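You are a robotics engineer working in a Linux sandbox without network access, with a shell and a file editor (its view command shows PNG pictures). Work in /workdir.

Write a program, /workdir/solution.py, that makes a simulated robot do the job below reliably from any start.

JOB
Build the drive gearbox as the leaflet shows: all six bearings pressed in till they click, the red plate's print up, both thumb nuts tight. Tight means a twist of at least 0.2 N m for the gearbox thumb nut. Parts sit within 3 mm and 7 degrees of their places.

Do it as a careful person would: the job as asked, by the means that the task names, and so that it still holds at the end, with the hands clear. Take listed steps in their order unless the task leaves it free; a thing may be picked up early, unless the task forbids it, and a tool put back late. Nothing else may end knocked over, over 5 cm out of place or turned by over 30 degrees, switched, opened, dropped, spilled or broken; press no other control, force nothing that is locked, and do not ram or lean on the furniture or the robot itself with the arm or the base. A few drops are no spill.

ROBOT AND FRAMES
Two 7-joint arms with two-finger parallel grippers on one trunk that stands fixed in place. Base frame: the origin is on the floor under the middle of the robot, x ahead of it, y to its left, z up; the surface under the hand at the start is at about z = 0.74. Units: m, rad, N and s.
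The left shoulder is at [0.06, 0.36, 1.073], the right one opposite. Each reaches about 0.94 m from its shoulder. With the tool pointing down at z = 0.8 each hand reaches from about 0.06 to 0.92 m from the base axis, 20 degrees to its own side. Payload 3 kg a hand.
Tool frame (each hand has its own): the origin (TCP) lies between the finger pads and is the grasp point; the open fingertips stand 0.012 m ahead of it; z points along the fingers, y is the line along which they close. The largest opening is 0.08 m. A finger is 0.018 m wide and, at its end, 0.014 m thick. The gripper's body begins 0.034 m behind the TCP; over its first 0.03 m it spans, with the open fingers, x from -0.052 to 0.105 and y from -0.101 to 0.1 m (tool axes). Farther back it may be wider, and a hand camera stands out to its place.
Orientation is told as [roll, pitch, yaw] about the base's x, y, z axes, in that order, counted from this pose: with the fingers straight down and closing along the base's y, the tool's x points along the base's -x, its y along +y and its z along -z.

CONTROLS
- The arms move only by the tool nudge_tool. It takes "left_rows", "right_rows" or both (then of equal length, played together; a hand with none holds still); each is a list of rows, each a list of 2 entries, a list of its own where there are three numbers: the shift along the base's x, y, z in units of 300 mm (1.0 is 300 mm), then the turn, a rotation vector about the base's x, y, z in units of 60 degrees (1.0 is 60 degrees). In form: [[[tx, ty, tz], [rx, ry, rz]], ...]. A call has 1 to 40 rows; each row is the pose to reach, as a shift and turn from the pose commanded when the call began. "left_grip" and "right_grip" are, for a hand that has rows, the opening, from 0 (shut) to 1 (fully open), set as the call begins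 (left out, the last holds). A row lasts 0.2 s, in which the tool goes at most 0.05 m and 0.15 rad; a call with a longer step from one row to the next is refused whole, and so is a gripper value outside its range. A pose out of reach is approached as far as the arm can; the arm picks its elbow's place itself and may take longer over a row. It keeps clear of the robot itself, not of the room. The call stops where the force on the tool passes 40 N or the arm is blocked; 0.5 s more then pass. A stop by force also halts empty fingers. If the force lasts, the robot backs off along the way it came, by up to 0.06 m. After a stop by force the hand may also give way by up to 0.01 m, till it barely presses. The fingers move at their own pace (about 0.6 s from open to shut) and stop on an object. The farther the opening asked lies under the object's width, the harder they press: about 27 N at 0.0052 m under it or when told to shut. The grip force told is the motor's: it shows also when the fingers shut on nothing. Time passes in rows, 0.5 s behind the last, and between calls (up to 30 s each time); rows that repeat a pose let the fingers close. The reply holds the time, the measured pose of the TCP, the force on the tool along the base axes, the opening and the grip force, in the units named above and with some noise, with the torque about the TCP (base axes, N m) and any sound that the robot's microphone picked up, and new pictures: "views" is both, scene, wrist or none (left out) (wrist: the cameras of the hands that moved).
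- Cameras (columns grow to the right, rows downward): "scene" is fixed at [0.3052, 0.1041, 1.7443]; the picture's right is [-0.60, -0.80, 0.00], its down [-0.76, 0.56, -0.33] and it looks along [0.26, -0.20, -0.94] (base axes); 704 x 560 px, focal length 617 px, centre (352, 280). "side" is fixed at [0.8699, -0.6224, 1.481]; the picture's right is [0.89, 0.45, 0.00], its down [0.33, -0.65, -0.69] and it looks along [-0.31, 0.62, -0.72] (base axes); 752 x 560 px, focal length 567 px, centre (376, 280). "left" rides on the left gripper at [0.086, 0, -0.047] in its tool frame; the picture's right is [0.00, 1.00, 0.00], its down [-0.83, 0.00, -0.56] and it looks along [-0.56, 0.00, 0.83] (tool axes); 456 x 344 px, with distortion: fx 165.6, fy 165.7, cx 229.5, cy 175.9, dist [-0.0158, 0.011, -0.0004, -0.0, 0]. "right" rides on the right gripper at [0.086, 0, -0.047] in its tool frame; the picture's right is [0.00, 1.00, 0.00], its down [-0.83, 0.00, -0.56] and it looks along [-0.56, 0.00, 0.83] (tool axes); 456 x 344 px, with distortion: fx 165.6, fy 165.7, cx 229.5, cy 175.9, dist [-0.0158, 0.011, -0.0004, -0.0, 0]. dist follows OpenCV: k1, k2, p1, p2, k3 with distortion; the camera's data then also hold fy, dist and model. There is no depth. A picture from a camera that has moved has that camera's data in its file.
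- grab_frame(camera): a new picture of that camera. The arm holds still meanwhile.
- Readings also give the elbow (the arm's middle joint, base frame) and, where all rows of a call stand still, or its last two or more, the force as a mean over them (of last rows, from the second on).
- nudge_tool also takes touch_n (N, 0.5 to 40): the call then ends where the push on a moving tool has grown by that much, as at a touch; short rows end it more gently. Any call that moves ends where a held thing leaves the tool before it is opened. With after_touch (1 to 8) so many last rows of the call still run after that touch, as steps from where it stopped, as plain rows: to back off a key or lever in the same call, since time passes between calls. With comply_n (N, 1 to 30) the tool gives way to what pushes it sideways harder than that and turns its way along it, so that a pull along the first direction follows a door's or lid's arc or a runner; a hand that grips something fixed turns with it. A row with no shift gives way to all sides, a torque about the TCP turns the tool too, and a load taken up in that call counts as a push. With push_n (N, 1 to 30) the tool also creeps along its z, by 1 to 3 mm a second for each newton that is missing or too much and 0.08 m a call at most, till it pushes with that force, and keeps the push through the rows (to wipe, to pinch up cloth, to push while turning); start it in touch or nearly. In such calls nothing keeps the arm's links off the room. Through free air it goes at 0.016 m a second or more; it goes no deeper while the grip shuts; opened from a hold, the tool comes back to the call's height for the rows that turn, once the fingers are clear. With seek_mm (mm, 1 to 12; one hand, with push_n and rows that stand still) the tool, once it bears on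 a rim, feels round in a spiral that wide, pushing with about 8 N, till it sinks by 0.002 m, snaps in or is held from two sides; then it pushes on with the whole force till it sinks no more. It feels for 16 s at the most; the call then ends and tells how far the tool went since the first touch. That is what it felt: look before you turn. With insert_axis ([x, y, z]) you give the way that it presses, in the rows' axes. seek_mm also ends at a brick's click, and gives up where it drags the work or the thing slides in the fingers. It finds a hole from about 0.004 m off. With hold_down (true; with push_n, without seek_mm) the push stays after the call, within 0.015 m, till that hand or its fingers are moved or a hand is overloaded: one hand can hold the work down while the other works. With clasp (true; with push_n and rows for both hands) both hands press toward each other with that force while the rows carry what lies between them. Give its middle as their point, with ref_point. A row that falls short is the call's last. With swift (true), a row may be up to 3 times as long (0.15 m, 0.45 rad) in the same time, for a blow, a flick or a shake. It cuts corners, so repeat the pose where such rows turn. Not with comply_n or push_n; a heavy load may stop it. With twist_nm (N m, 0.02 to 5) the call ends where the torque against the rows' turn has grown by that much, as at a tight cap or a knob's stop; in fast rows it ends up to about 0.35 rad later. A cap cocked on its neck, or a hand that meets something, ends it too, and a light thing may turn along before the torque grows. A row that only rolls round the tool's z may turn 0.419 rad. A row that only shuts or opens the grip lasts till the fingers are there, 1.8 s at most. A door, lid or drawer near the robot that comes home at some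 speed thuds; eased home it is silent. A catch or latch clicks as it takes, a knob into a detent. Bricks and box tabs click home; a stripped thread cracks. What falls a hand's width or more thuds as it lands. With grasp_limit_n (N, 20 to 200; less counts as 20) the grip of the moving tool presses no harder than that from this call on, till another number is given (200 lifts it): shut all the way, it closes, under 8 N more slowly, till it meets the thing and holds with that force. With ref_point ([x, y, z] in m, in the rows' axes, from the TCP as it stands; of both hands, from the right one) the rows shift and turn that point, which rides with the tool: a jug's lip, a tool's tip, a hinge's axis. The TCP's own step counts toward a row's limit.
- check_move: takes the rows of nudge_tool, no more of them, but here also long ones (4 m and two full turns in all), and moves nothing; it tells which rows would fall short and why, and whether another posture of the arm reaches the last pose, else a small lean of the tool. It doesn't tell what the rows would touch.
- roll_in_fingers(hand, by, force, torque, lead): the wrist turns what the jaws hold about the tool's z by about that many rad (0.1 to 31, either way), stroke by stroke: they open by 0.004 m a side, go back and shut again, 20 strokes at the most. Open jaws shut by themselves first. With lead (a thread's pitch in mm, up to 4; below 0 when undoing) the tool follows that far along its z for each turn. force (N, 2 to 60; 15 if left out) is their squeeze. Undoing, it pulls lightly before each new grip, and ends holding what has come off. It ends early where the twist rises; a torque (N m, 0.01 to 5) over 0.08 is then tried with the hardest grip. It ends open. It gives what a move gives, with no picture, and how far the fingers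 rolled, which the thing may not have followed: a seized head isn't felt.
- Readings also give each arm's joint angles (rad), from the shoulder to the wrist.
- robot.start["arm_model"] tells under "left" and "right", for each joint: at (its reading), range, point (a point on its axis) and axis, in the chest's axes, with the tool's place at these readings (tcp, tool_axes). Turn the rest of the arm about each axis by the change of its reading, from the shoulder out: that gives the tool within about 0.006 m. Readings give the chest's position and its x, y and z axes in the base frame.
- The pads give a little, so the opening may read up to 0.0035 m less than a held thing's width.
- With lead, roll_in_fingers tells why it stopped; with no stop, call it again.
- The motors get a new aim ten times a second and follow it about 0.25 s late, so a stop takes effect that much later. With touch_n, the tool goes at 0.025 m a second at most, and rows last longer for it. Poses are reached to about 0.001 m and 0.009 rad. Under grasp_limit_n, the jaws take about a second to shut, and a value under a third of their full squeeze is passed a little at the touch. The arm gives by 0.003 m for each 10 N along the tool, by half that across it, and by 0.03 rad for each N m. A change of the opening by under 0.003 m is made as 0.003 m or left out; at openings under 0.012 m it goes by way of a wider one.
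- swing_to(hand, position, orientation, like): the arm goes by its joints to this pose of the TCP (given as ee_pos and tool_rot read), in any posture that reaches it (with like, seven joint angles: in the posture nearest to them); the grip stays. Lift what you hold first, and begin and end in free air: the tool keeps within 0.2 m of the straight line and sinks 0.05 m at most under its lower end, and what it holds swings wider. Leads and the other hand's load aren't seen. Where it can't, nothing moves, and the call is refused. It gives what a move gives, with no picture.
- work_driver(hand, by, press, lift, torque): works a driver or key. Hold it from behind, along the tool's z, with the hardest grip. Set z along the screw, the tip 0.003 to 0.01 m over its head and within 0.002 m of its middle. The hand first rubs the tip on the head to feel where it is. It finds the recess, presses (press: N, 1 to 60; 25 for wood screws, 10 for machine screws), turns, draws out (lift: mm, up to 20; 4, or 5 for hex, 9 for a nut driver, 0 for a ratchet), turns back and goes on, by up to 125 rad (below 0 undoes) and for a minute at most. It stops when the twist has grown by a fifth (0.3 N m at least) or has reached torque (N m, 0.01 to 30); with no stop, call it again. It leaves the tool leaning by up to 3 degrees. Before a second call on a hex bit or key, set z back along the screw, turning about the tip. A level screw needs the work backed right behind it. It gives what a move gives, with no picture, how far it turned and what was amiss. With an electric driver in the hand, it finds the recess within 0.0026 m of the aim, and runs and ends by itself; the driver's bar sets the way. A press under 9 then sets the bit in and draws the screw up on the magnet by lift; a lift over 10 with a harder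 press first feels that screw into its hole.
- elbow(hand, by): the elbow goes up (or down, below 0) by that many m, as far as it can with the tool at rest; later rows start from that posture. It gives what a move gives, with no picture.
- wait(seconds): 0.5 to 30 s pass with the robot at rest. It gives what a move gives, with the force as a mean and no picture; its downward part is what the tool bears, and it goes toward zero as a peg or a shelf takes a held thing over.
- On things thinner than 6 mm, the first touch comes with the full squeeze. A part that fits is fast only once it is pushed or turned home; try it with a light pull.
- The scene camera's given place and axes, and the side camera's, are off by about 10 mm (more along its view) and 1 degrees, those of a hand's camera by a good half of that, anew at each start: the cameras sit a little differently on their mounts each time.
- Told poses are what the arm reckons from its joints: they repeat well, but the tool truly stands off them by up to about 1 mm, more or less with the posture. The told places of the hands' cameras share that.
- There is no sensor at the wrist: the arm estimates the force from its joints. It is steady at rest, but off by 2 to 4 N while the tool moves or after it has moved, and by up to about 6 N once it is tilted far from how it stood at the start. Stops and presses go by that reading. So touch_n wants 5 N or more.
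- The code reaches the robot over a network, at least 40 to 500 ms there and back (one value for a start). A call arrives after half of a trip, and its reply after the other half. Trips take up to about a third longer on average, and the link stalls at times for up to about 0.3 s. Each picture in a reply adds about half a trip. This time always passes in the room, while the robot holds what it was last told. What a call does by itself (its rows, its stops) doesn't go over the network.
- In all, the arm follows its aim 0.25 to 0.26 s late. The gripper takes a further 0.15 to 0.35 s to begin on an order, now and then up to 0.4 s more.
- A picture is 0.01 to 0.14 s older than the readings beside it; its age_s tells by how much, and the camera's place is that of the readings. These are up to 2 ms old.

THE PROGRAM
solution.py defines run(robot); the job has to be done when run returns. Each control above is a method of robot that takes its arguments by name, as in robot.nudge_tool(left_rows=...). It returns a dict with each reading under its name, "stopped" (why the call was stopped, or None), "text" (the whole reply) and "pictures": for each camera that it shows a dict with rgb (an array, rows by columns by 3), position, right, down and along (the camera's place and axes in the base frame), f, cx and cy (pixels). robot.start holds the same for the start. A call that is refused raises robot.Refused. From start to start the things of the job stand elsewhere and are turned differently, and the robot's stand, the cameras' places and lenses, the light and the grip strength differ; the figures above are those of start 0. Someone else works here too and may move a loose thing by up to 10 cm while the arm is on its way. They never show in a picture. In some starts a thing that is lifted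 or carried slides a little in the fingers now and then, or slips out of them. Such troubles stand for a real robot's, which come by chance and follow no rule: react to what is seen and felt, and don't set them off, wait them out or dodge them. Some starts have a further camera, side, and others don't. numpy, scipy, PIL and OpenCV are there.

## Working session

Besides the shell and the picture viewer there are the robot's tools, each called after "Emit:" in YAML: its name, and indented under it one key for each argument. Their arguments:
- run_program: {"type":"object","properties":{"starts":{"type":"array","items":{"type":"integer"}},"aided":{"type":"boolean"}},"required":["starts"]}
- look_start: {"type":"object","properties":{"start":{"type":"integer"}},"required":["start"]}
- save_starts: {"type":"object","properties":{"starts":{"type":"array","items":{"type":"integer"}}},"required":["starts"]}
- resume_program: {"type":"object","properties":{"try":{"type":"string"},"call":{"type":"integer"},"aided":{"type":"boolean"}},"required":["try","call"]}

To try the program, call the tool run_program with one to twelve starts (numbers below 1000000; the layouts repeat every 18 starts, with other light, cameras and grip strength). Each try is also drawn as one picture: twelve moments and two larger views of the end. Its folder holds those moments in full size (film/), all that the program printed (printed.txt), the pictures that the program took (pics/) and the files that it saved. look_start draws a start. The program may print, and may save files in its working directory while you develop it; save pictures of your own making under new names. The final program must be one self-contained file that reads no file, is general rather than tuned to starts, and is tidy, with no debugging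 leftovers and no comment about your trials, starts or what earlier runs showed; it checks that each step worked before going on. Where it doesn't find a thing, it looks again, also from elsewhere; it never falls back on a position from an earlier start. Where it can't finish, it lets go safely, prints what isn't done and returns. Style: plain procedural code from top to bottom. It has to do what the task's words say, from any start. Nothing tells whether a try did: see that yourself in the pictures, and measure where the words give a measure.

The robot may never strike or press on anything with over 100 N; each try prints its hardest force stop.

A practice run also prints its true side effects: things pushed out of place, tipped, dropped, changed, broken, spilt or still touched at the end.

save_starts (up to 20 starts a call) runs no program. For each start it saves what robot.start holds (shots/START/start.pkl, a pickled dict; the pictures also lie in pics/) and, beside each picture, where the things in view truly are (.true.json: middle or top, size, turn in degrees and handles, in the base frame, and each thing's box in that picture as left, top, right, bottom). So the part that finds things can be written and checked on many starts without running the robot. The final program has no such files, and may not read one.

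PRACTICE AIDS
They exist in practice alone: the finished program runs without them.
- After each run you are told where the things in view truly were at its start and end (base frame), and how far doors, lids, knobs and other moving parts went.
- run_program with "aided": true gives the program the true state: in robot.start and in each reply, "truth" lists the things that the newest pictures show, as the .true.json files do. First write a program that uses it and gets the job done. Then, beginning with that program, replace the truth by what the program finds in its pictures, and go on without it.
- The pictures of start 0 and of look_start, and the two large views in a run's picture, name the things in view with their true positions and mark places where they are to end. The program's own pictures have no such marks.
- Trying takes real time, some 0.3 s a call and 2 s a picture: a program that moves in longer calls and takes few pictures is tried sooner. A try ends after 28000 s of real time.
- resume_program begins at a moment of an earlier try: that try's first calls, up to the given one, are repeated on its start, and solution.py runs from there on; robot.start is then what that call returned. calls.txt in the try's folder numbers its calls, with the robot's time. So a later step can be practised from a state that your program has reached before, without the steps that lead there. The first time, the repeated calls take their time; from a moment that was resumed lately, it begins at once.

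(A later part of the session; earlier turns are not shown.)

```bash
cd /workdir; cat src/e_plan.py src/f_handle.py src/g_run.py
```

```text
# ---------------------------------------------------------------- choosing a grasp
# A grasp has a part, a hand, the tool's pose, and the part's offset from the TCP.

SWEEP = np.radians(33)   # how far a gear is turned either way to find the hexagon


def crowding(room):
    """What it costs to have so little room round the hand."""
    return (max(14 * MM - room, 0) / (5 * MM)) ** 2


def grasps(job, part, hand, pitches=(0.0,)):
    """The ways in which the hand can take the part, each with its cost."""
    kit, points = KIT[part.kind], obstacles(job, part)
    yaws = yaws_at(hand, part.pose)
    if part.kind == 'plate':
        across = part.pose[3] + np.pi / 2 + np.pi * np.arange(-3, 3)
        yaws = across[(across > yaws[0]) & (across < yaws[-1])]
    for pitch in pitches:
        slant = abs(np.sin(pitch))
        rise = max(kit.hold - 12 * MM * slant, TABLE - part.pose[2] + TIPS * np.cos(pitch) + 9 * MM * slant + 1.5 * MM)
        for yaw in yaws:
            offset = np.array([-7.5 * MM * np.sin(pitch), 0, -rise, part.pose[3] - yaw])
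            if part.kind == 'plate':
                offset[:2] += (about_z(offset[3]) @ [-SPOTS['IN'][0] / 2 * MM, 0, 0])[:2]
            pose = tool_for(offset, part.pose, pitch)
            spare = spare_reach(hand, pose)
            if spare < 0:
                continue
            lowest = pose[2] + min(45 * MM * np.cos(pitch) + x * MM * np.sin(pitch) for x in (-52, 105))
            above = points[points[:, 2] > max(part.pose[2], pose[2] - TIPS - 4 * MM)]
            room = min(clearance(above, pose, kit.width + 10 * MM), lowest - TABLE)
            if room > -4 * MM:
                turn = abs(yaw - job.aim[hand][3])
                cost = crowding(room) + 0.15 * turn + 4 * abs(pitch) + 40 * max(0.025 - spare, 0) + (hand != job.busy)
                yield SimpleNamespace(part=part, hand=hand, pose=pose, offset=offset, cost=cost)


def spot_of(job, step, height):
    """The pose of the step's part when its foot is at this height over its place."""
    return np.r_[placed(step.at, job.base)[:2], TABLE + height, job.base[3]]


def is_hexagonal(kind):
    return 'gear' in kind or kind == 'spacer'


def approaches(job, step, hand):
    """The yaws at which the hand can put the step's part in its place, each with its cost."""
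    kit, points = KIT[step.kind], obstacles(job)
    target = spot_of(job, step, step.release + kit.hold)
    if step.kind == 'plate':
        target[:2] = placed([SPOTS['IN'][0] / 2 * MM, 0, 0], job.base)[:2]
    spare = spare_reach(hand, tool(target, 0))
    least, greatest = yaws_at(hand, target, 2)
    points = points[points[:, 2] > target[2] - TIPS]
    sweep = SWEEP if is_hexagonal(step.kind) else 0
    resting = at_height(target, TABLE + SHOULDER + kit.hold - 3 * MM)
    for yaw in job.base[3] + np.radians(np.arange(-450, 540, 180 if step.kind == 'plate' else 15)):
        if spare < 0 or not least + sweep / 2 < yaw < greatest - sweep / 2:
            continue
        room = min([clearance(points, tool(target, yaw), kit.width + 9 * MM)]
                   + [clearance(points, tool(resting, yaw + turn), kit.width) for turn in (-sweep, sweep) if sweep])
        camera = placed([-0.086, 0, 0], tool(target, yaw))
        cost = crowding(room) + 10 * np.hypot(*(camera - job.base[:3])[:2]) + 60 * max(0.03 - spare, 0)
        if room > -2 * MM:
            yield yaw, cost


def choose(job, step):
    """The best grasp from which the step's part can go straight to its place, or None."""
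    options = []
    for hand in job.calibrated:
        ways = list(approaches(job, step, hand))
        for part in [part for part in job.parts if part.kind == step.kind and ways]:
            for grasp in grasps(job, part, hand):
                for yaw, cost in ways:
                    if grasp.cost < 7 and (step.kind != 'plate' or np.cos(yaw + grasp.offset[3] - job.base[3]) > 0.999):
                        options.append((grasp.cost + cost + 0.1 * abs(yaw - grasp.pose[3]), grasp, yaw))
    return min(options, key=lambda option: option[0])[1:] if options else None


def choose_fetch(job, step):
    """A grasp, leaning if need be, and a free place on the table from which the step is easy."""
    pitches = np.radians([0, -6, -11, -16, -20, 12, 18, 24, 30, 36])
    options = [grasp for part in job.parts if part.kind == step.kind
               for hand in job.calibrated for grasp in grasps(job, part, hand, pitches)]
    finishers = [(hand, yaw) for hand in job.calibrated for yaw, _ in approaches(job, step, hand)]
    if not options or not finishers:
        raise Setback(f'no hand can bring the {step.kind} to its place')
    grasp = min(options, key=lambda grasp: grasp.cost)
    return grasp, free_place(job, grasp, finishers)


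def free_place(job, grasp, finishers):
    """Where to lay the grasp's part down: in the open, and easy to take for one of the finishers.

    A finisher is a hand with a yaw at which it can put the part in its place.
    """
    points = obstacles(job, grasp.part)
    tree, outline = cKDTree(points[:, :2]), tops(KIT[grasp.part.kind].shape)[::5]
    options = []
    for x, y in np.mgrid[0.36:0.75:0.02, -0.28:0.32:0.02].reshape(2, -1).T:
        near = [hand for hand in SIDES if spare_reach(hand, tool([x, y, 0.76], 0)) > 0.04]
        leads = [yaw - job.base[3] - yaws_at(hand, np.array([x, y]), 2).mean() for hand, yaw in finishers if hand in near]
        if not leads or tree.query([x, y])[0] < 0.04:
            continue
        for yaw in yaws_at(grasp.hand, np.array([x, y]), 9):
            place = np.array([x, y, TABLE, yaw + grasp.offset[3]])
            if grasp.part.kind == 'plate' and min(abs(wrapped(place[3] + lead)) for lead in leads) > 2:
                continue
            pose = tool_for(grasp.offset, place, grasp.pose[4])
            gap = tree.query(placed(outline, place)[:, :2])[0].min()
            if spare_reach(grasp.hand, pose) > 0.02 and gap > 0.015:
                cost = (crowding(clearance(points, pose, KIT[grasp.part.kind].width + 10 * MM))
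                        + 60 * max(0.05 - gap, 0) + 3 * np.hypot(*(place - grasp.part.pose)[:2])
                        + 0.2 * abs(yaw - grasp.pose[3]))
                options.append((cost, place))
    if not options:
        raise Setback('no free place on the table')
    return min(options, key=lambda option: option[0])[1]


# ---------------------------------------------------------------- handling the parts

FREE_TURNS = 5.6 * 2 * np.pi   # how far a nut runs before it comes near the plate
SEARCH = [(0, 0)] + [(radius * MM * np.cos(angle), radius * MM * np.sin(angle))
                     for radius, first in ((1.0, 0), (1.8, 30)) for angle in np.radians(first + np.array([0, 180, 60, 240, 120, 300]))]


def look_at(job, grasp):
    """Measures a loose part from above, with the hand ready to take it."""
    part, hand = grasp.part, grasp.hand
    kit = KIT[part.kind]
    travel(job, hand, at_height(grasp.pose, max(0.83, part.pose[2] + kit.height + 0.047)), kit.width + 10 * MM)
    move(job, hand)
    view = hand_view(job, hand)
    if part.kind == 'plate':
        pose, score = find_slab(view, 'plate', part.pose, 0.02, wanted=view.free)
        pose, contrast = align(view, kit.shape, pose, [6 * MM, 6 * MM, 8 * MM, 0.01], wanted=view.free)
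        pose[3] = part.pose[3] + wrapped(pose[3] - part.pose[3])
        score, kind = min(score + 0.1, 6 * contrast), 'plate'
    else:
        guesses = {part.kind: part.pose}
        if 'shaft' in part.kind:   # from afar the two kinds look alike
            guesses = {'short shaft': at_height(part.pose, TABLE), 'long shaft': at_height(part.pose, RACK), **guesses}
        pose, score, kind = max((find_part(view, kind, guess, 0.012, view.free) + (kind,) for kind, guess in guesses.items()),
                                key=lambda found: found[1])
    job.verdicts = [verdict for verdict in job.verdicts if verdict[2] < 0 or np.hypot(*(verdict[1] - part.pose)[:2]) > 0.012]
    if score > 0.62:
        job.verdicts.append((kind, pose, 1.0))
    if score <= 0.62 or kind != part.kind:
        job.verdicts.append((part.kind, part.pose, -0.35))
        raise Setback(f'no {part.kind} where it was seen')
    change = pose - part.pose
    part.pose, part.score = pose, 1.0
    return np.hypot(*change[:2]) < 6 * MM and abs(change[3]) < 0.1


def take(job, grasp):
    """Grips the part, which has just been looked at."""
    part, hand = grasp.part, grasp.hand
    kit = KIT[part.kind]
    pose = tool_for(grasp.offset, part.pose, grasp.pose[4])
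    over = part.pose[2] + kit.height + TIPS + 8 * MM
    move(job, hand, (at_height(pose, job.aim[hand][2] - 5 * MM), CARRY), (at_height(pose, over), CARRY / 2))
    settle(job, hand, at_height(pose, pose[2] + 3 * MM), MM, NEAR / 2)
    move(job, hand, (at_height(job.aim[hand], job.aim[hand][2] + pose[2] - where(job, hand)[2]), SLOW))
    width = set_fingers(job, hand, 0)
    if abs(width - kit.width) > 3 * MM:
        set_fingers(job, hand, kit.width + 10 * MM)
        raise Setback(f'the {part.kind} is not between the fingers')
    here = where(job, hand)
    offset = np.r_[(part.pose[:3] - here[:3]) @ about_z(here[3]), part.pose[3] - here[3]]
    offset[1] = grasp.offset[1]
    if part.kind == 'plate':   # the web between its holes centres the plate between the fingers
        offset[[0, 3]] = grasp.offset[[0, 3]]
    job.parts = [other for other in job.parts if other is not part]
    job.last_held = part.pose
    job.held = SimpleNamespace(kind=part.kind, offset=offset, points=tops(kit.shape), pitch=pose[4], width=width)


def check_grip(job):
    if abs(job.read[job.busy + '_grip_width'] - job.held.width) > 3.5 * MM:
        raise Setback(f'the {job.held.kind} slipped')


def let_go(job):
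    """Opens the fingers a little, and rises clear."""
    hand, kit = job.busy, KIT[job.held.kind]
    here = where(job, hand)
    move(job, hand, (at_height(job.aim[hand], here[2]), NEAR), opening=kit.width + 9 * MM, rest=3)
    job.held = None
    move(job, hand, (at_height(job.aim[hand], here[2] + max(kit.height + TIPS - kit.hold, 0) + 6 * MM), NEAR))


def put_down(job, place):
    """Lays the held part down on the table."""
    hand, kind = job.busy, job.held.kind
    pose = tool_for(job.held.offset, place, job.held.pitch)
    travel(job, hand, at_height(pose, pose[2] + 0.02))
    check_grip(job)
    if feel_down(job, hand, pose[2] - MM) > pose[2] + 5 * MM:
        job.blocked.append(placed(job.held.points, at_height(place, TABLE + 0.012)))
        raise Setback(f'something lies where the {kind} was to be laid')
    place = at_height(held_pose(job, where(job, hand)), TABLE)
    let_go(job)
    job.parts.append(SimpleNamespace(kind=kind, pose=place, score=1.0))


def fetch(job, step):
    """Brings a part that can't go straight to its place to where it can."""
    grasp, place = choose_fetch(job, step)
    if look_at(job, grasp):
        take(job, grasp)
        put_down(job, place)


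def aim_at(job, step):
    """Looks at the gearbox past the held part, and returns the part's pose over its place."""
    hand = job.busy
    move(job, hand)
    check_grip(job)
    view = hand_view(job, hand)
    if not fit_base(job, view):
        job.base_known = False
        raise Setback('the base is not where it was')
    target = spot_of(job, step, step.entry)
    shaft = next((done for done in job.done if done.spot == step.spot and 'shaft' in done.kind), None)
    if shaft:
        foot = np.r_[placed(shaft.at + [0, 0, shaft.seat], job.base), 0]
        tip, contrast = align(view, KIT[shaft.kind].shape[2:], foot, [1.5 * MM, 1.5 * MM, 0, 0], wanted=view.free)
        if contrast > 0.1 and np.hypot(*(tip - foot)[:2]) < 2 * MM:
            target[:2] = tip[:2]
    return target


def enter(job, step, target, yaw):
    """Gets the held part's foot past the rim or the tip at the entry of its place."""
    hand, offset = job.busy, job.held.offset
    twist = wrapped(target[3] - yaw - offset[3]) if step.kind == 'plate' else 0
    target = np.r_[target[:3], yaw + offset[3] + twist]
    pose = tool_for(offset, target, 0)
    depth = min(5.5 * MM, step.entry - step.release + 1.5 * MM)
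    start, within = pose[2] + 4 * MM, (0.35 if 'stud' in step.spot or step.kind == 'plate' else 0.6) * MM
    entered = pose[2] - depth + (2.2 * MM if depth > 4 * MM else 5.5 * MM)
    move(job, hand, (at_height(pose, pose[2] + 10 * MM), CARRY / 2))
    for shift in SEARCH if step.kind in ('bearing', 'plate') else SEARCH[:2]:
        settle(job, hand, at_height(pose, start) + np.r_[about_z(pose[3])[:2, :2] @ shift, 0, 0, 0, 0], within, NEAR / 2)
        z = feel_down(job, hand, pose[2] - depth)
        if z > entered and step.kind not in ('bearing', 'plate'):
            move(job, hand, push_n=6, seek_mm=4, rest=2)
            job.aim[hand] = where(job, hand)
            z = job.aim[hand][2]
        check_grip(job)
        if z < entered:
            return True
        start = z + 2 * MM
        move(job, hand, (at_height(job.aim[hand], start), NEAR / 2))
    return False


def slide_home(job, step):
    """Lowers the entered part to where it is let go, turning it where a hexagon holds it up."""
    hand = job.busy
    lift = TABLE - job.held.offset[2]
    bottom = step.release - (1.5 * MM if step.release == step.seat else 0)
    yaw = job.aim[hand][3]
    for attempt in range(20):
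        foot = feel_down(job, hand, lift + bottom) - lift
        check_grip(job)
        on_shoulder = is_hexagonal(step.kind) and foot > SHOULDER - 4 * MM
        if foot < step.release + 2.5 * MM or (attempt > 2 and not on_shoulder):
            break
        pose = tool([*job.aim[hand][:2], lift + foot - 2.5 * MM], yaw)
        if attempt < 3:
            turn = np.array([0, 0, 0, SWEEP if on_shoulder else 0.05, 0, 0])
            move(job, hand, *[(pose + way * turn, SLOW) for way in (0, 1, -1)], turn_rate=0.4)
            move(job, hand, (pose, SLOW))
        else:
            # The shaft turns along, so the gear is lifted off it for each small turn.
            pose = at_height(job.aim[hand], lift + foot + 2 * MM)
            move(job, hand, (pose, NEAR / 2), (tool(pose, yaw + SWEEP * (attempt - 11) / 8), NEAR))
    return foot < min(step.entry, SHOULDER if is_hexagonal(step.kind) else 1) - 4 * MM


def press_bearing(job, step):
    """Presses the bearing that lies in its hole till it clicks."""
    hand = job.busy
    top = TABLE + step.seat + KIT['bearing'].height + TIPS
    pose = tool(spot_of(job, step, top - TABLE), job.aim[hand][3])
    move(job, hand, (at_height(pose, max(job.aim[hand][2], top + 12 * MM)), NEAR))
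    set_fingers(job, hand, 0 if step.seat < 0.02 else 14 * MM)
    settle(job, hand, at_height(pose, top + 6 * MM), MM)
    z = feel_down(job, hand, top - 2 * MM)
    for depth in (8, 10, 11.5, 13):
        if 'snap' in job.heard or job.read[hand + '_contact_force'][2] > 32:
            break
        move(job, hand, (at_height(job.aim[hand], where(job, hand)[2] - depth * MM), SLOW), rest=2, touch_n=40)
    move(job, hand, (at_height(job.aim[hand], z + 5 * MM), NEAR / 2))
    return 'snap' in job.heard


def height_error(job, step, view):
    """How far over its seat the picture shows the step's part, or None if it shows none."""
    others = shifted(built_solids(job), -step.at - [0, 0, step.seat])
    seat = np.r_[placed(step.at + [0, 0, step.seat], job.base), job.base[3]]
    pose, contrast = align(view, KIT[step.kind].shape, seat + [0, 0, 3 * MM, 0], [0, 0, 8 * MM, 0], others, view.free)
    return pose[2] - seat[2] if contrast > 0.03 else None


def install(job, step):
    """Does one step of the leaflet; returns whether the part is in its place."""
    choice = choose(job, step)
    if not choice:
        fetch(job, step)
        return False
    grasp, yaw = choice
    hand, kit = grasp.hand, KIT[step.kind]
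    if not look_at(job, grasp):
        return False
    take(job, grasp)
    job.heard = ''
    hover = spot_of(job, step, max(step.entry + 0.032, 0.075))
    hover[3] = yaw + job.held.offset[3]
    hover = tool_for(job.held.offset, hover, 0)
    for _ in range(2):
        travel(job, hand, hover)
        if enter(job, step, aim_at(job, step), yaw):
            break
    else:
        raise Setback(f'the {step.kind} does not go on at {step.spot}')
    if not slide_home(job, step):
        raise Setback(f'the {step.kind} does not slide home at {step.spot}')
    if step.kind == 'nut':
        job.turned = 0.0
        tighten(job, step)
    else:
        let_go(job)
    if step.kind == 'bearing' and not press_bearing(job, step):
        print('no click')
    move(job, hand, (at_height(job.aim[hand], hover[2]), CARRY / 2), (hover, CARRY / 2), rest=1)
    job.done.append(step)
    view = hand_view(job, hand)
    fit_base(job, view)
    job.done.pop()
    error = height_error(job, step, view)
    return True


def tighten(job, step):
    """Turns the nut down its stud stroke by stroke, and on till the fingers slip round it."""
    hand, width = job.busy, KIT['nut'].width
    axis, points = at_height(job.aim[hand], TABLE + step.seat + 19 * MM), obstacles(job)
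    yaws = yaws_at(hand, axis, 49)
    nearest = abs(yaws - axis[3]).argmin()
    runs, _ = ndimage.label([k == nearest or clearance(points, tool(axis, yaw), width + 8 * MM) > MM
                             for k, yaw in enumerate(yaws)])
    least, greatest = yaws[runs == runs[nearest]][[0, -1]]
    job.held, idle, loaded = None, [], []

    def turn(by, speed):
        pose = job.aim[hand] - [0, 0, 2 * MM * (job.turned < 2 * np.pi), 0, 0, 0]
        move(job, hand, (pose, NEAR / 2), (pose - [0, 0, 0, by, 0, 0], NEAR), turn_rate=speed)
        if abs(job.read[hand + '_grip_width'] - width) > 3 * MM:
            raise Setback('the nut is not between the fingers')
        job.turned += by
        return job.read[hand + '_wrist_torque'][2]

    def regrip(yaw):
        move(job, hand, (where(job, hand), NEAR), opening=width + 8 * MM, rest=2)
        idle.append(job.read[hand + '_wrist_torque'][2])
        move(job, hand, (tool(axis, job.aim[hand][3]), NEAR), (tool(axis, yaw), NEAR), turn_rate=2.0)
        move(job, hand, opening=0)

    while job.turned < FREE_TURNS - 0.01:
        idle.append(turn(np.clip(job.aim[hand][3] - least, 0, FREE_TURNS - job.turned), 2.0))
        regrip(greatest)
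    for stroke in range(24):
        loaded += [turn(min(0.45, (greatest - least) / 2), 0.5) for _ in range(2)]
        if stroke > 6 and np.mean(loaded[-8:]) - np.mean(idle) > 0.11:
            break
        regrip(max(greatest - np.pi / 2 * (stroke % 2 == 0), min(least + 0.9, greatest)))
    else:
        raise Setback(f'the nut at {step.spot} does not get tight')
    move(job, hand, (where(job, hand), NEAR), opening=width + 8 * MM, rest=2)
    move(job, hand, (at_height(job.aim[hand], axis[2] + 12 * MM), NEAR))


# ---------------------------------------------------------------- the job

def recover(job):
    """After a setback: makes the hand safe, and looks at everything anew."""
    hand = job.busy
    if job.held and abs(job.read[hand + '_grip_width'] - job.held.width) > 3.5 * MM:
        job.held = None
    if job.held:
        here = job.aim[hand]
        move(job, hand, (at_height(here, max(here[2], TABLE + 0.08 - job.held.offset[2])), NEAR / 2))
        part = SimpleNamespace(kind=job.held.kind, pose=held_pose(job, here))
        grasp = SimpleNamespace(part=part, hand=hand, pose=here, offset=job.held.offset)
        put_down(job, free_place(job, grasp, [(hand, yaw) for yaw in yaws_at(hand, job.base, 3)]))
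    survey(job)


def advance(job):
    """Does the next thing that is due."""
    step = LEAFLET[len(job.done)]
    doubtful = [part for part in job.parts if part.score < 0.75]
    if not job.errors['scene'].any():
        get_bearings(job)
    elif not job.base_known:
        find_base(job)
    elif doubtful:
        ways = [grasp for hand in job.calibrated for grasp in grasps(job, doubtful[0], hand)]
        doubtful[0].score = 0.75
        if ways:
            look_at(job, min(ways, key=lambda grasp: grasp.cost))
    elif not any(part.kind == step.kind for part in job.parts):
        search(job, step.kind)
    elif install(job, step):
        job.done.append(step)


def run(robot):
    job = SimpleNamespace(robot=robot, read=dict(robot.start), heard='', busy=None, held=None, base=None,
                          base_known=False, parts=[], verdicts=[], last_held=np.zeros(4), blocked=[], done=[], calibrated=set(), landmarks=[],
                          errors={'scene': np.zeros(6)}, aim={hand: np.zeros(6) for hand in SIDES})
    for hand in SIDES:
        job.aim[hand] = where(job, hand)
    for hand in SIDES:
        job.busy = hand
        park(job)
    survey(job)
    tries, upset = [0] * len(LEAFLET), False
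    while len(job.done) < len(LEAFLET) and tries[len(job.done)] < 14:
        tries[len(job.done)] += 1
        try:
            if upset:
                recover(job)
            upset = False
            advance(job)
        except (Setback, robot.Refused) as setback:
            print(f'Step {len(job.done) + 1}: {setback}.')
            upset = True
    for _ in range(3):
        try:
            if job.held:
                recover(job)
            park(job)
        except (Setback, robot.Refused) as setback:
            print(f'While clearing the hands: {setback}.')
    for step in LEAFLET[len(job.done):]:
        print(f'Not done: {step.kind} at {step.spot}.')
```

```bash
cd /workdir; cat dev/wrap.py dev/x2.py dev/replay.py dev/ed.py dev/s.sh dev/pics.py; ls dev runs; nproc; free -g
```

```text
# ======== development logging (not part of the final program)
import pickle as _pk, functools as _ft, traceback as _tb, time as _tm
np.set_printoptions(precision=1, suppress=True, linewidth=200)
_out = open('out.txt', 'w'); _LOG = []; _D = SimpleNamespace(job=None, depth=0, truth=None, calls=0)
_print = print
def _t(): return _D.job.read['time'] if _D.job else 0
def _log(*a): _print('%6.1f' % _t(), '  ' * _D.depth, *a, file=_out, flush=True)
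def print(*a): _print('%.0f' % _t(), *a); _log('PRINT', *a)
def _f(v):
    if isinstance(v, np.ndarray): return str(v * 1000) if v.size <= 8 else 'arr'
    if isinstance(v, (tuple, list)): return '(' + ' '.join(map(_f, v[:4])) + ')'
    if isinstance(v, (float, np.floating)): return '%.4g' % v
    if isinstance(v, SimpleNamespace):
        if hasattr(v, 'robot') or hasattr(v, 'picture'): return ''
        if hasattr(v, 'spot'): return v.kind + '@' + v.spot
        if hasattr(v, 'part'): return '%s/%s%s c%.1f' % (v.part.kind, v.hand, _f(v.pose), getattr(v, 'cost', 0))
        if hasattr(v, 'kind'): return v.kind
    return '' if callable(v) else str(v)[:60]
def _wrap(name, before):
    fn = globals().get(name)
    if fn is None: return
    @_ft.wraps(fn)
    def w(*a, **k):
        if a and hasattr(a[0], 'robot'): _D.job = a[0]
        if before: _log('>', name, *[_f(x) for x in a if _f(x)]); _D.depth += 1
        try: r = fn(*a, **k)
        finally: _D.depth -= before
        if not before: _log('=', name, *[_f(x) for x in a if _f(x) not in ('', 'arr')], '->', _f(r))
        elif r is not None: _log('<', name, _f(r))
        j = _D.job
        if name == 'read_scene': _log('base', _f(j.base), '|', '; '.join('%s %.0f %.0f %.2f' % (p.kind, p.pose[0] * 1e3, p.pose[1] * 1e3, p.score) for p in j.parts))
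        if name in ('calibrate', 'get_bearings'): _log('errors', {k: v * 1000 for k, v in j.errors.items()})
        if name == 'take': _log('offset', _f(j.held.offset), _f(j.held.width))
        if name == 'install' and r: _log('TRUTH', _truth(j, a[1]))
        if name == 'survey': _dump()
        return r
    globals()[name] = w
def _truth(j, s):
    p = placed(s.at, j.base)
    return [(t['name'], t['centre'], t['foot_top_z'], t['yaw'], t['tilt']) for t in _D.truth or [] if np.hypot(*(t['centre'][:2] - p[:2])) < 0.012 and t['name'].split()[-1] in s.kind]
_seen = set()
def _new(l):
    key = ''.join(c for c in l if not c.isdigit()); new = key not in _seen or l.startswith('heard'); _seen.add(key); return new
_CAP = globals().get('_CAP', 1700)
def _dump(): _pk.dump(_LOG, open('log.pkl', 'wb'))
class _Robot:
    def __init__(s, r): s.r = r; s.start = r.start; s.Refused = r.Refused
    def __getattr__(s, n):
        def call(**k):
            if _t() > _CAP: raise RuntimeError('time cap')
            r = getattr(s.r, n)(**k); j = _D.job; _D.calls += 1
            if r.get('truth'): _D.truth = r['truth']
            if n == 'grab_frame':
                c = k['camera']; p = dict(r['pictures'][c]); p['rgb'] = cv2.imencode('.jpg', p['rgb'], [1, 98, cv2.IMWRITE_JPEG_SAMPLING_FACTOR, cv2.IMWRITE_JPEG_SAMPLING_FACTOR_444])[1]
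                _LOG.append(dict(cam=c, pic=p, t=_t(), tag=_tb.extract_stack()[-3].name if c != 'scene' else 'scene', truth=r.get('truth'), err=j.errors.get(c), base=j.base, done=len(j.done),
                                 held=j.held and (j.held.kind, j.held.offset.copy()), tool=where(j, c) if c != 'scene' else None, parts=[(q.kind, q.pose.copy()) for q in j.parts]))
                _log('# picture', len(_LOG) - 1, c, 'call', _D.calls)
            elif n in ('nudge_tool', 'swing_to', 'wait', 'roll_in_fingers'):
                h = k.get('hand') or ('left' if 'left_rows' in k else 'right' if 'right_rows' in k else j.busy)
                extra = [(l[:300] if _new(l) else l[:18]) for l in r['text'].split('\n') if not l.startswith(('left_', 'right_', 'chest', 'time:', 'left joints', 'right joints', 'stops so far'))]
                _log('.', h[0], len(k.get(h + '_rows', [])), {a: b for a, b in k.items() if a in ('touch_n', 'twist_nm', 'push_n')} or '', np.array(r[h + '_ee_pos']) * 1000, np.array(r[h + '_tool_rot']) * 1000,
                     'F', np.array(r[h + '_contact_force']), 'T%.2f w%.1f g%.0f' % (r[h + '_wrist_torque'][2], r[h + '_grip_width'] * 1000, r[h + '_gripper_force']), 'q', np.array(r[h + '_joint angles'])[[2, 4, 6]], extra or '')
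            return r
        return call
for _n in 'search survey read_scene calibrate get_bearings find_base look_at take put_down fetch aim_at enter slide_home press_bearing install tighten recover let_go'.split(): _wrap(_n, 1)
for _n in 'find_part find_slab align height_error choose choose_fetch'.split(): _wrap(_n, 0)
_run = run
def run(robot):
    try: _run(_Robot(robot))
    except Exception: _log(_tb.format_exc()); _print(_tb.format_exc()[-700:])
    finally: _dump()

_CAP = 2100
_tighten = tighten
def tighten(job, step):
    _tighten(job, step)
    if step.spot != 'OUT stud' or _t() > 1500: return
    hand = job.busy; xy = job.aim[hand][:2].copy(); width = KIT['nut'].width
    greatest = job.aim[hand][3] + 0.9; least = yaws_at(hand, job.aim[hand], 2)[0]
    def at(z, yaw): return tool([*xy, z], yaw)
    def regrip(z, yaw, opening=width + 8 * MM):
        move(job, hand, (where(job, hand), NEAR), opening=width + 8 * MM, rest=2)
        move(job, hand, (at(max(z, job.aim[hand][2]), job.aim[hand][3]), NEAR), (at(z, yaw), NEAR), turn_rate=2.0)
    def steps(tag, n, by, rate=0.5):
        T, W = [], []
        for k in range(n):
            move(job, hand, (job.aim[hand] - [0, 0, 0, by, 0, 0], NEAR), turn_rate=rate); T.append(job.read[hand + '_wrist_torque'][2]); W.append(job.read[hand + '_grip_width'])
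        _log('STEPS', tag, 'mean %.2f' % np.mean(T), [int(round(t * 100)) for t in T], [int(round(w * 1e4)) % 100 for w in W], 'z %.1f' % (where(job, hand)[2] * 1e3), 'Fz %.1f' % job.read[hand + '_contact_force'][2], 'g', job.read[hand + '_gripper_force'])
    Z = 0.8085
    regrip(Z, greatest); steps('open', 8, 0.2)
    regrip(Z, greatest); move(job, hand, opening=0); steps('fine', 36, 0.04)
    regrip(Z, greatest); move(job, hand, opening=0); steps('normal', 8, 0.2)
    regrip(0.806, greatest); move(job, hand, opening=0); steps('deep', 8, 0.2)
    regrip(0.822, greatest); move(job, hand, opening=0.014, rest=2); z = feel_down(job, hand, 0.81)
    move(job, hand, (at(where(job, hand)[2] - 0.009, greatest), SLOW), rest=2); steps('top', 8, 0.2)
    move(job, hand, (at(0.83, job.aim[hand][3]), NEAR))
# rebuild a job from a dev log at picture index i (for offline tests)
import sys,os; sys.path.insert(0,'/workdir/dev')
from pics import *
exec(''.join(open(f).read() for f in sorted(glob.glob('/workdir/src/*.py'))))
np.set_printoptions(precision=1,suppress=True,linewidth=200)
def getlog(run): return pickle.load(open(f'/workdir/runs/{run}/log.pkl','rb'))
def job_at(L,i):
    l=L[i]; errs={}
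    for m in L[:i+1]:
        if m['err'] is not None: errs[m['cam']]=m['err']
    sc=[k for k in range(i+1) if L[k]['cam']=='scene'][-1]
    job=SimpleNamespace(busy=l['cam'] if l['cam']!='scene' else None,held=None,base=l['base'],base_known=True,parts=[],verdicts=[],last_held=np.zeros(4),blocked=[],done=list(LEAFLET[:l['done']]),calibrated={'left','right'},errors=errs,aim={h:np.zeros(6) for h in SIDES},scene=pic(L,sc))
    return job
def view_at(L,i):
    l=L[i]; v=as_view(pic(L,i),l['err'])
    if l['tool'] is not None:
        here=l['tool']; f=project(v,here[:3]+tool_axes(here)@[9*MM,0,TIPS])[1]; v.free=lambda px: px[:,1]<f-4
    return v
def draw(v,solids,pose,others=shape(),sc=4,half=45,centre=None):
    eye=(v.eye-pose[:3])@about_z(pose[3]); pts,_=contours(solids,eye); pts=pts[~hidden(pts,eye,np.vstack([solids,others]))]
    px=project(v,placed(pts,pose)); c=np.round(px.mean(0) if centre is None else centre).astype(int)
    im=cv2.copyMakeBorder(v.picture['rgb'],300,300,300,300,0)[c[1]+300-half:c[1]+300+half,c[0]+300-half:c[0]+300+half]
    im=cv2.resize(im,None,fx=sc,fy=sc,interpolation=cv2.INTER_CUBIC)[...,::-1].copy()
    for p in (px-c+half+.5)*sc-.5: cv2.circle(im,(int(round(p[0])),int(round(p[1]))),0,(0,255,255),-1)
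    return im
B,C,D,E_,F,G,A=['/workdir/src/'+n for n in ('b_vision.py','c_motion.py','d_survey.py','e_plan.py','f_handle.py','g_run.py','a_head.py')]
def _p(p): return p if p[0]=='/' else '/workdir/'+p
def sub(p,a,b):
    p=_p(p); s=open(p).read()
    if s.count(a)!=1: print('!! SUB FAILED',p,s.count(a),a[:80]); return
    open(p,'w').write(s.replace(a,b))
def repl(p,a,b,new):
    """replace from the start of text a up to (not including) text b; b=None: to the end"""
    p=_p(p); s=open(p).read()
    if s.count(a)!=1 or (b and b not in s[s.index(a)+1:]): print('!! REPL FAILED',p,s.count(a),a[:80]); return
    i=s.index(a); j=s.index(b,i+1) if b else len(s); open(p,'w').write(s[:i]+new+s[j:])
#!/bin/sh
# s.sh RUN from to [all]  : log between sim times; compact unless 'all'
f=$(ls -d /workdir/runs/$1 | head -1)/out.txt
if [ -n "$4" ]; then awk -v a=$2 -v b=$3 '$1+0>=a && $1+0<=b' $f | grep -v '= align' | sed 's/  */ /g; s/ q \[[^]]*\]//' | cut -c1-170
else awk -v a=$2 -v b=$3 '$1+0>=a && $1+0<=b' $f | grep -E 'install|TRUTH|PRINT|height_err|fetch|recover|put_down|tighten' | grep -v '< install True' | sed 's/  */ /g' | cut -c1-200; fi
import sys; sys.path.insert(0,'/workdir/dev')
from mont import *
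def pic(L,i):
    p=dict(L[i]['pic']); p['rgb']=cv2.imdecode(p['rgb'],1); return p
if __name__=='__main__':
    ims=[]; cols=3; scale=1
    for a in sys.argv[2:]:
        if a.startswith('c='): cols=int(a[2:]); continue
        if a.startswith('s='): scale=float(a[2:]); continue
        run,idx=a.split(':'); L=pickle.load(open(f'/workdir/runs/{run}/log.pkl','rb'))
        for i in idx.split(','):
            im=pic(L,int(i))['rgb'][:,:,::-1].copy(); cv2.putText(im,f'{run[4:]}:{i}',(3,12),0,0.4,(0,255,255),1); ims.append(im)
    cv2.imwrite('/workdir/v/'+sys.argv[1]+'.png',mont(ims,cols,scale))
dev:
c1.py
c10.py
c2.py
c3.py
c4.py
c5.py
c6.py
c7.py
c8.py
c9.py
cal013.pkl
cal3l.npy
cal3r.npy
e1.py
e10.py
e11.py
e2.py
e3.py
e4.py
e5.py
e6.py
e7.py
e8.py
e9.py
ed.py
mont.py
pics.py
replay.py
s.sh
slips.py
t1.py
t10.py
t11.py
t12.py
t13.py
t14.py
t15.py
t16.py
t17.py
t2.py
t3.py
t4.py
t5.py
t6.py
t7.py
t8.py
t9.py
truth.py
vis0.py
wrap.py
x1.py
x2.py
xlib.py

runs:
002_start3
003_start3
004_start3
005_start3
006_start3
007_start3
008_start3
009_start3
010_start3
011_start3
012_start3
013_start19
013_start22
013_start30
013_start9
015_start0
015_start4
015_start5
015_start9
016_start0
016_start13
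016_start9
017_start0
017_start13
017_start9
018_start0
018_start13
018_start6
018_start9
019_start200
019_start201
019_start202
019_start203
019_start204
019_start205
019_start206
019_start207
019_start208
019_start209
019_start210
019_start211
2
               total        used        free      shared  buff/cache   available
Mem:               3           0           3           0           0           3
Swap:              0           0           0
```

```bash
cd /workdir; grep -n -B3 -A1 'fell short' runs/019_start202/out.txt | sed 's/  */ /g' | cut -c1-420 | head -14; cat dev/slips.py; python dev/slips.py 019 | cut -c1-220 | head -40
```

```text
216- 190.8 base [ 447.6 89.7 739.7 -150.2] | plate 753 92 0.92; small black gear 465 209 1.92; small bronze gear 587 -223 0.99; nut 510 186 0.97; spacer 727 -99 0.96; large bronze gear 701 -163 0.96; bearing 716 -276 0.95; spacer 672 -79 0.95; bearing 457 -214 0.94; nut 567 167 0.94; short shaft 585 112 0.92; short shaft 632 192 0.91; bearing 421 -19 0.90; standoff 551 346 0.84; large black gear 576 -136 0.83; long s
217- 190.8 > look_at bearing/left[301.2 292.3 757. -7.1 0. 0. ] c1.0
218- 190.8 . l 8 [301.9 420.5 921.5] [ 2. 2. -7.] F [1.3 0.2 2.2] T0.07 w39.3 g0 q [ 1.3 1.4 -1.1] ['left hand out of reach, approached as far as the arm can: row 4 (row 4: joint 2, 4 at its end (1 is at the shoulder); short by 0.032 m and 0.0 rad)']
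219: 206.1 PRINT Step 1: the arm fell short.
220- 206.1 > recover
--
232- 210.1 base [ 447.6 89.7 739.7 -150.2] | plate 753 92 0.92; small black gear 465 209 1.93; small bronze gear 587 -223 0.99; nut 510 186 0.97; spacer 727 -99 0.97; bearing 716 -276 0.96; large bronze gear 701 -163 0.96; spacer 672 -79 0.95; bearing 457 -214 0.94; nut 567 167 0.94; short shaft 585 112 0.92; short shaft 632 192 0.91; bearing 421 -19 0.89; large black gear 576 -136 0.84; standoff 551 346 0.83; long s
233- 210.1 > look_at bearing/left[301.2 292.3 757. -7.1 0. 0. ] c1.0
234- 210.1 . l 8 [301.8 420.2 921.2] [-2. 2. 0.] F [0.3 1.7 1.5] T-0.17 w39.3 g0 q [ 1.3 1.4 -1.1] ['left hand out of r']
235: 224.8 PRINT Step 1: the arm fell short.
236- 224.8 > recover
--
248- 228.7 base [ 447.6 89.7 739.7 -150.2] | plate 753 92 0.92; small black gear 465 209 1.96; small bronze gear 587 -223 0.99; nut 510 186 0.97; spacer 727 -99 0.97; large bronze gear 701 -163 0.96; bearing 716 -276 0.96; spacer 672 -79 0.95; bearing 457 -214 0.95; nut 567 167 0.94; short shaft 585 112 0.91; short shaft 632 192 0.90; bearing 421 -19 0.90; large black gear 576 -136 0.84; standoff 551 346 0.84; long s
249- 228.7 > look_at bearing/left[301.2 292.3 757. -7.1 0. 0. ] c1.0
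import sys,glob,re
for f in sorted(glob.glob('/workdir/runs/%s*/out.txt'%sys.argv[1])):
    ls=open(f).read().split('\n'); t0=None; n=0; ctx=''; moves=[]
    for k,l in enumerate(ls):
        m=re.match(r'\s*([\d.]+)\s+(.*)',l)
        if not m: continue
        t,r=float(m[1]),re.sub(' +',' ',m[2])
        if r.startswith('offset'): t0=t; n+=1; moves=[]; ctx='carry'
        if r.startswith('> install'): inst=r[10:]
        if r.startswith('> ') and t0: ctx=r.split()[1]
        if r.startswith('. '): moves.append(r)
        if r.startswith('. ') and 'stopped in' in r and 'left the tool' in ls[k+1]+l:
            p=lambda s: re.search(r'\[([^]]*)\]',s)[1]
            print(f.split('/')[3][4:],inst,'take',n,'dt %.1f'%(t-t0),ctx,'| from',p(moves[-2]) if len(moves)>1 else 'grasp','to',p(r),'rows',r.split()[2],re.search(r'row \d+',r) and re.search(r'row \d+',r)[0],re.search(r'w[\d.]+ g\d+',r)[0])
    print('   ',f.split('/')[3][4:],'takes',n)
    start200 takes 11
start201 bearing@IN take 1 dt 4.4 enter | from 590. -43.6 832.3 to 590.6 -41.9 781.5 rows 4 row 4 w0.0 g30
start201 bearing@IN take 2 dt 54.8 enter | from 589.5 -41.7 779.1 to 589.3 -41.9 821.8 rows 6 row 4 w0.0 g32
    start201 takes 7
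    start202 takes 1
    start203 takes 10
start204 bearing@IN take 2 dt 0.0 carry | from grasp to 543.2 -78.9 833.4 rows 8 row 8 w0.0 g26
    start204 takes 8
start205 bearing@IN take 2 dt 20.8 put_down | from 500.1 61. 837.6 to 453.1 169.7 780.9 rows 10 row 8 w0.0 g28
start205 bearing@IN take 7 dt 0.0 carry | from grasp to 418.3 8.1 786.9 rows 26 row 11 w0.0 g26
start205 bearing@IN take 8 dt 0.0 carry | from grasp to 420.1 9.2 780.7 rows 27 row 6 w0.0 g28
start205 bearing@IN take 10 dt 14.8 recover | from 502.5 61.1 770.6 to 501.6 60.8 833.7 rows 17 row 17 w0.0 g28
    start205 takes 10
start206 bearing@IN take 2 dt 0.0 carry | from grasp to  430.5 -104.8 777.2 rows 21 row 6 w0.0 g27
start206 bearing@IN take 10 dt 0.0 carry | from grasp to 437.4 80.7 798.  rows 19 row 10 w0.0 g27
start206 bearing@IN take 12 dt 0.0 carry | from grasp to 490.2 98.5 829.5 rows 19 row 16 w0.0 g26
    start206 takes 12
start207 bearing@IN take 4 dt 0.0 carry | from grasp to 459.3 -55.3 775.9 rows 26 row 6 w0.0 g24
    start207 takes 9
start208 bearing@IN take 10 dt 0.0 carry | from grasp to 591.4 59.4 832.3 rows 16 row 16 w0.0 g29
start208 bearing@IN take 11 dt 0.0 carry | from grasp to 587.5 61.9 831.6 rows 15 row 14 w0.0 g31
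    start208 takes 11
    start209 takes 10
    start210 takes 11
    start211 takes 10
```

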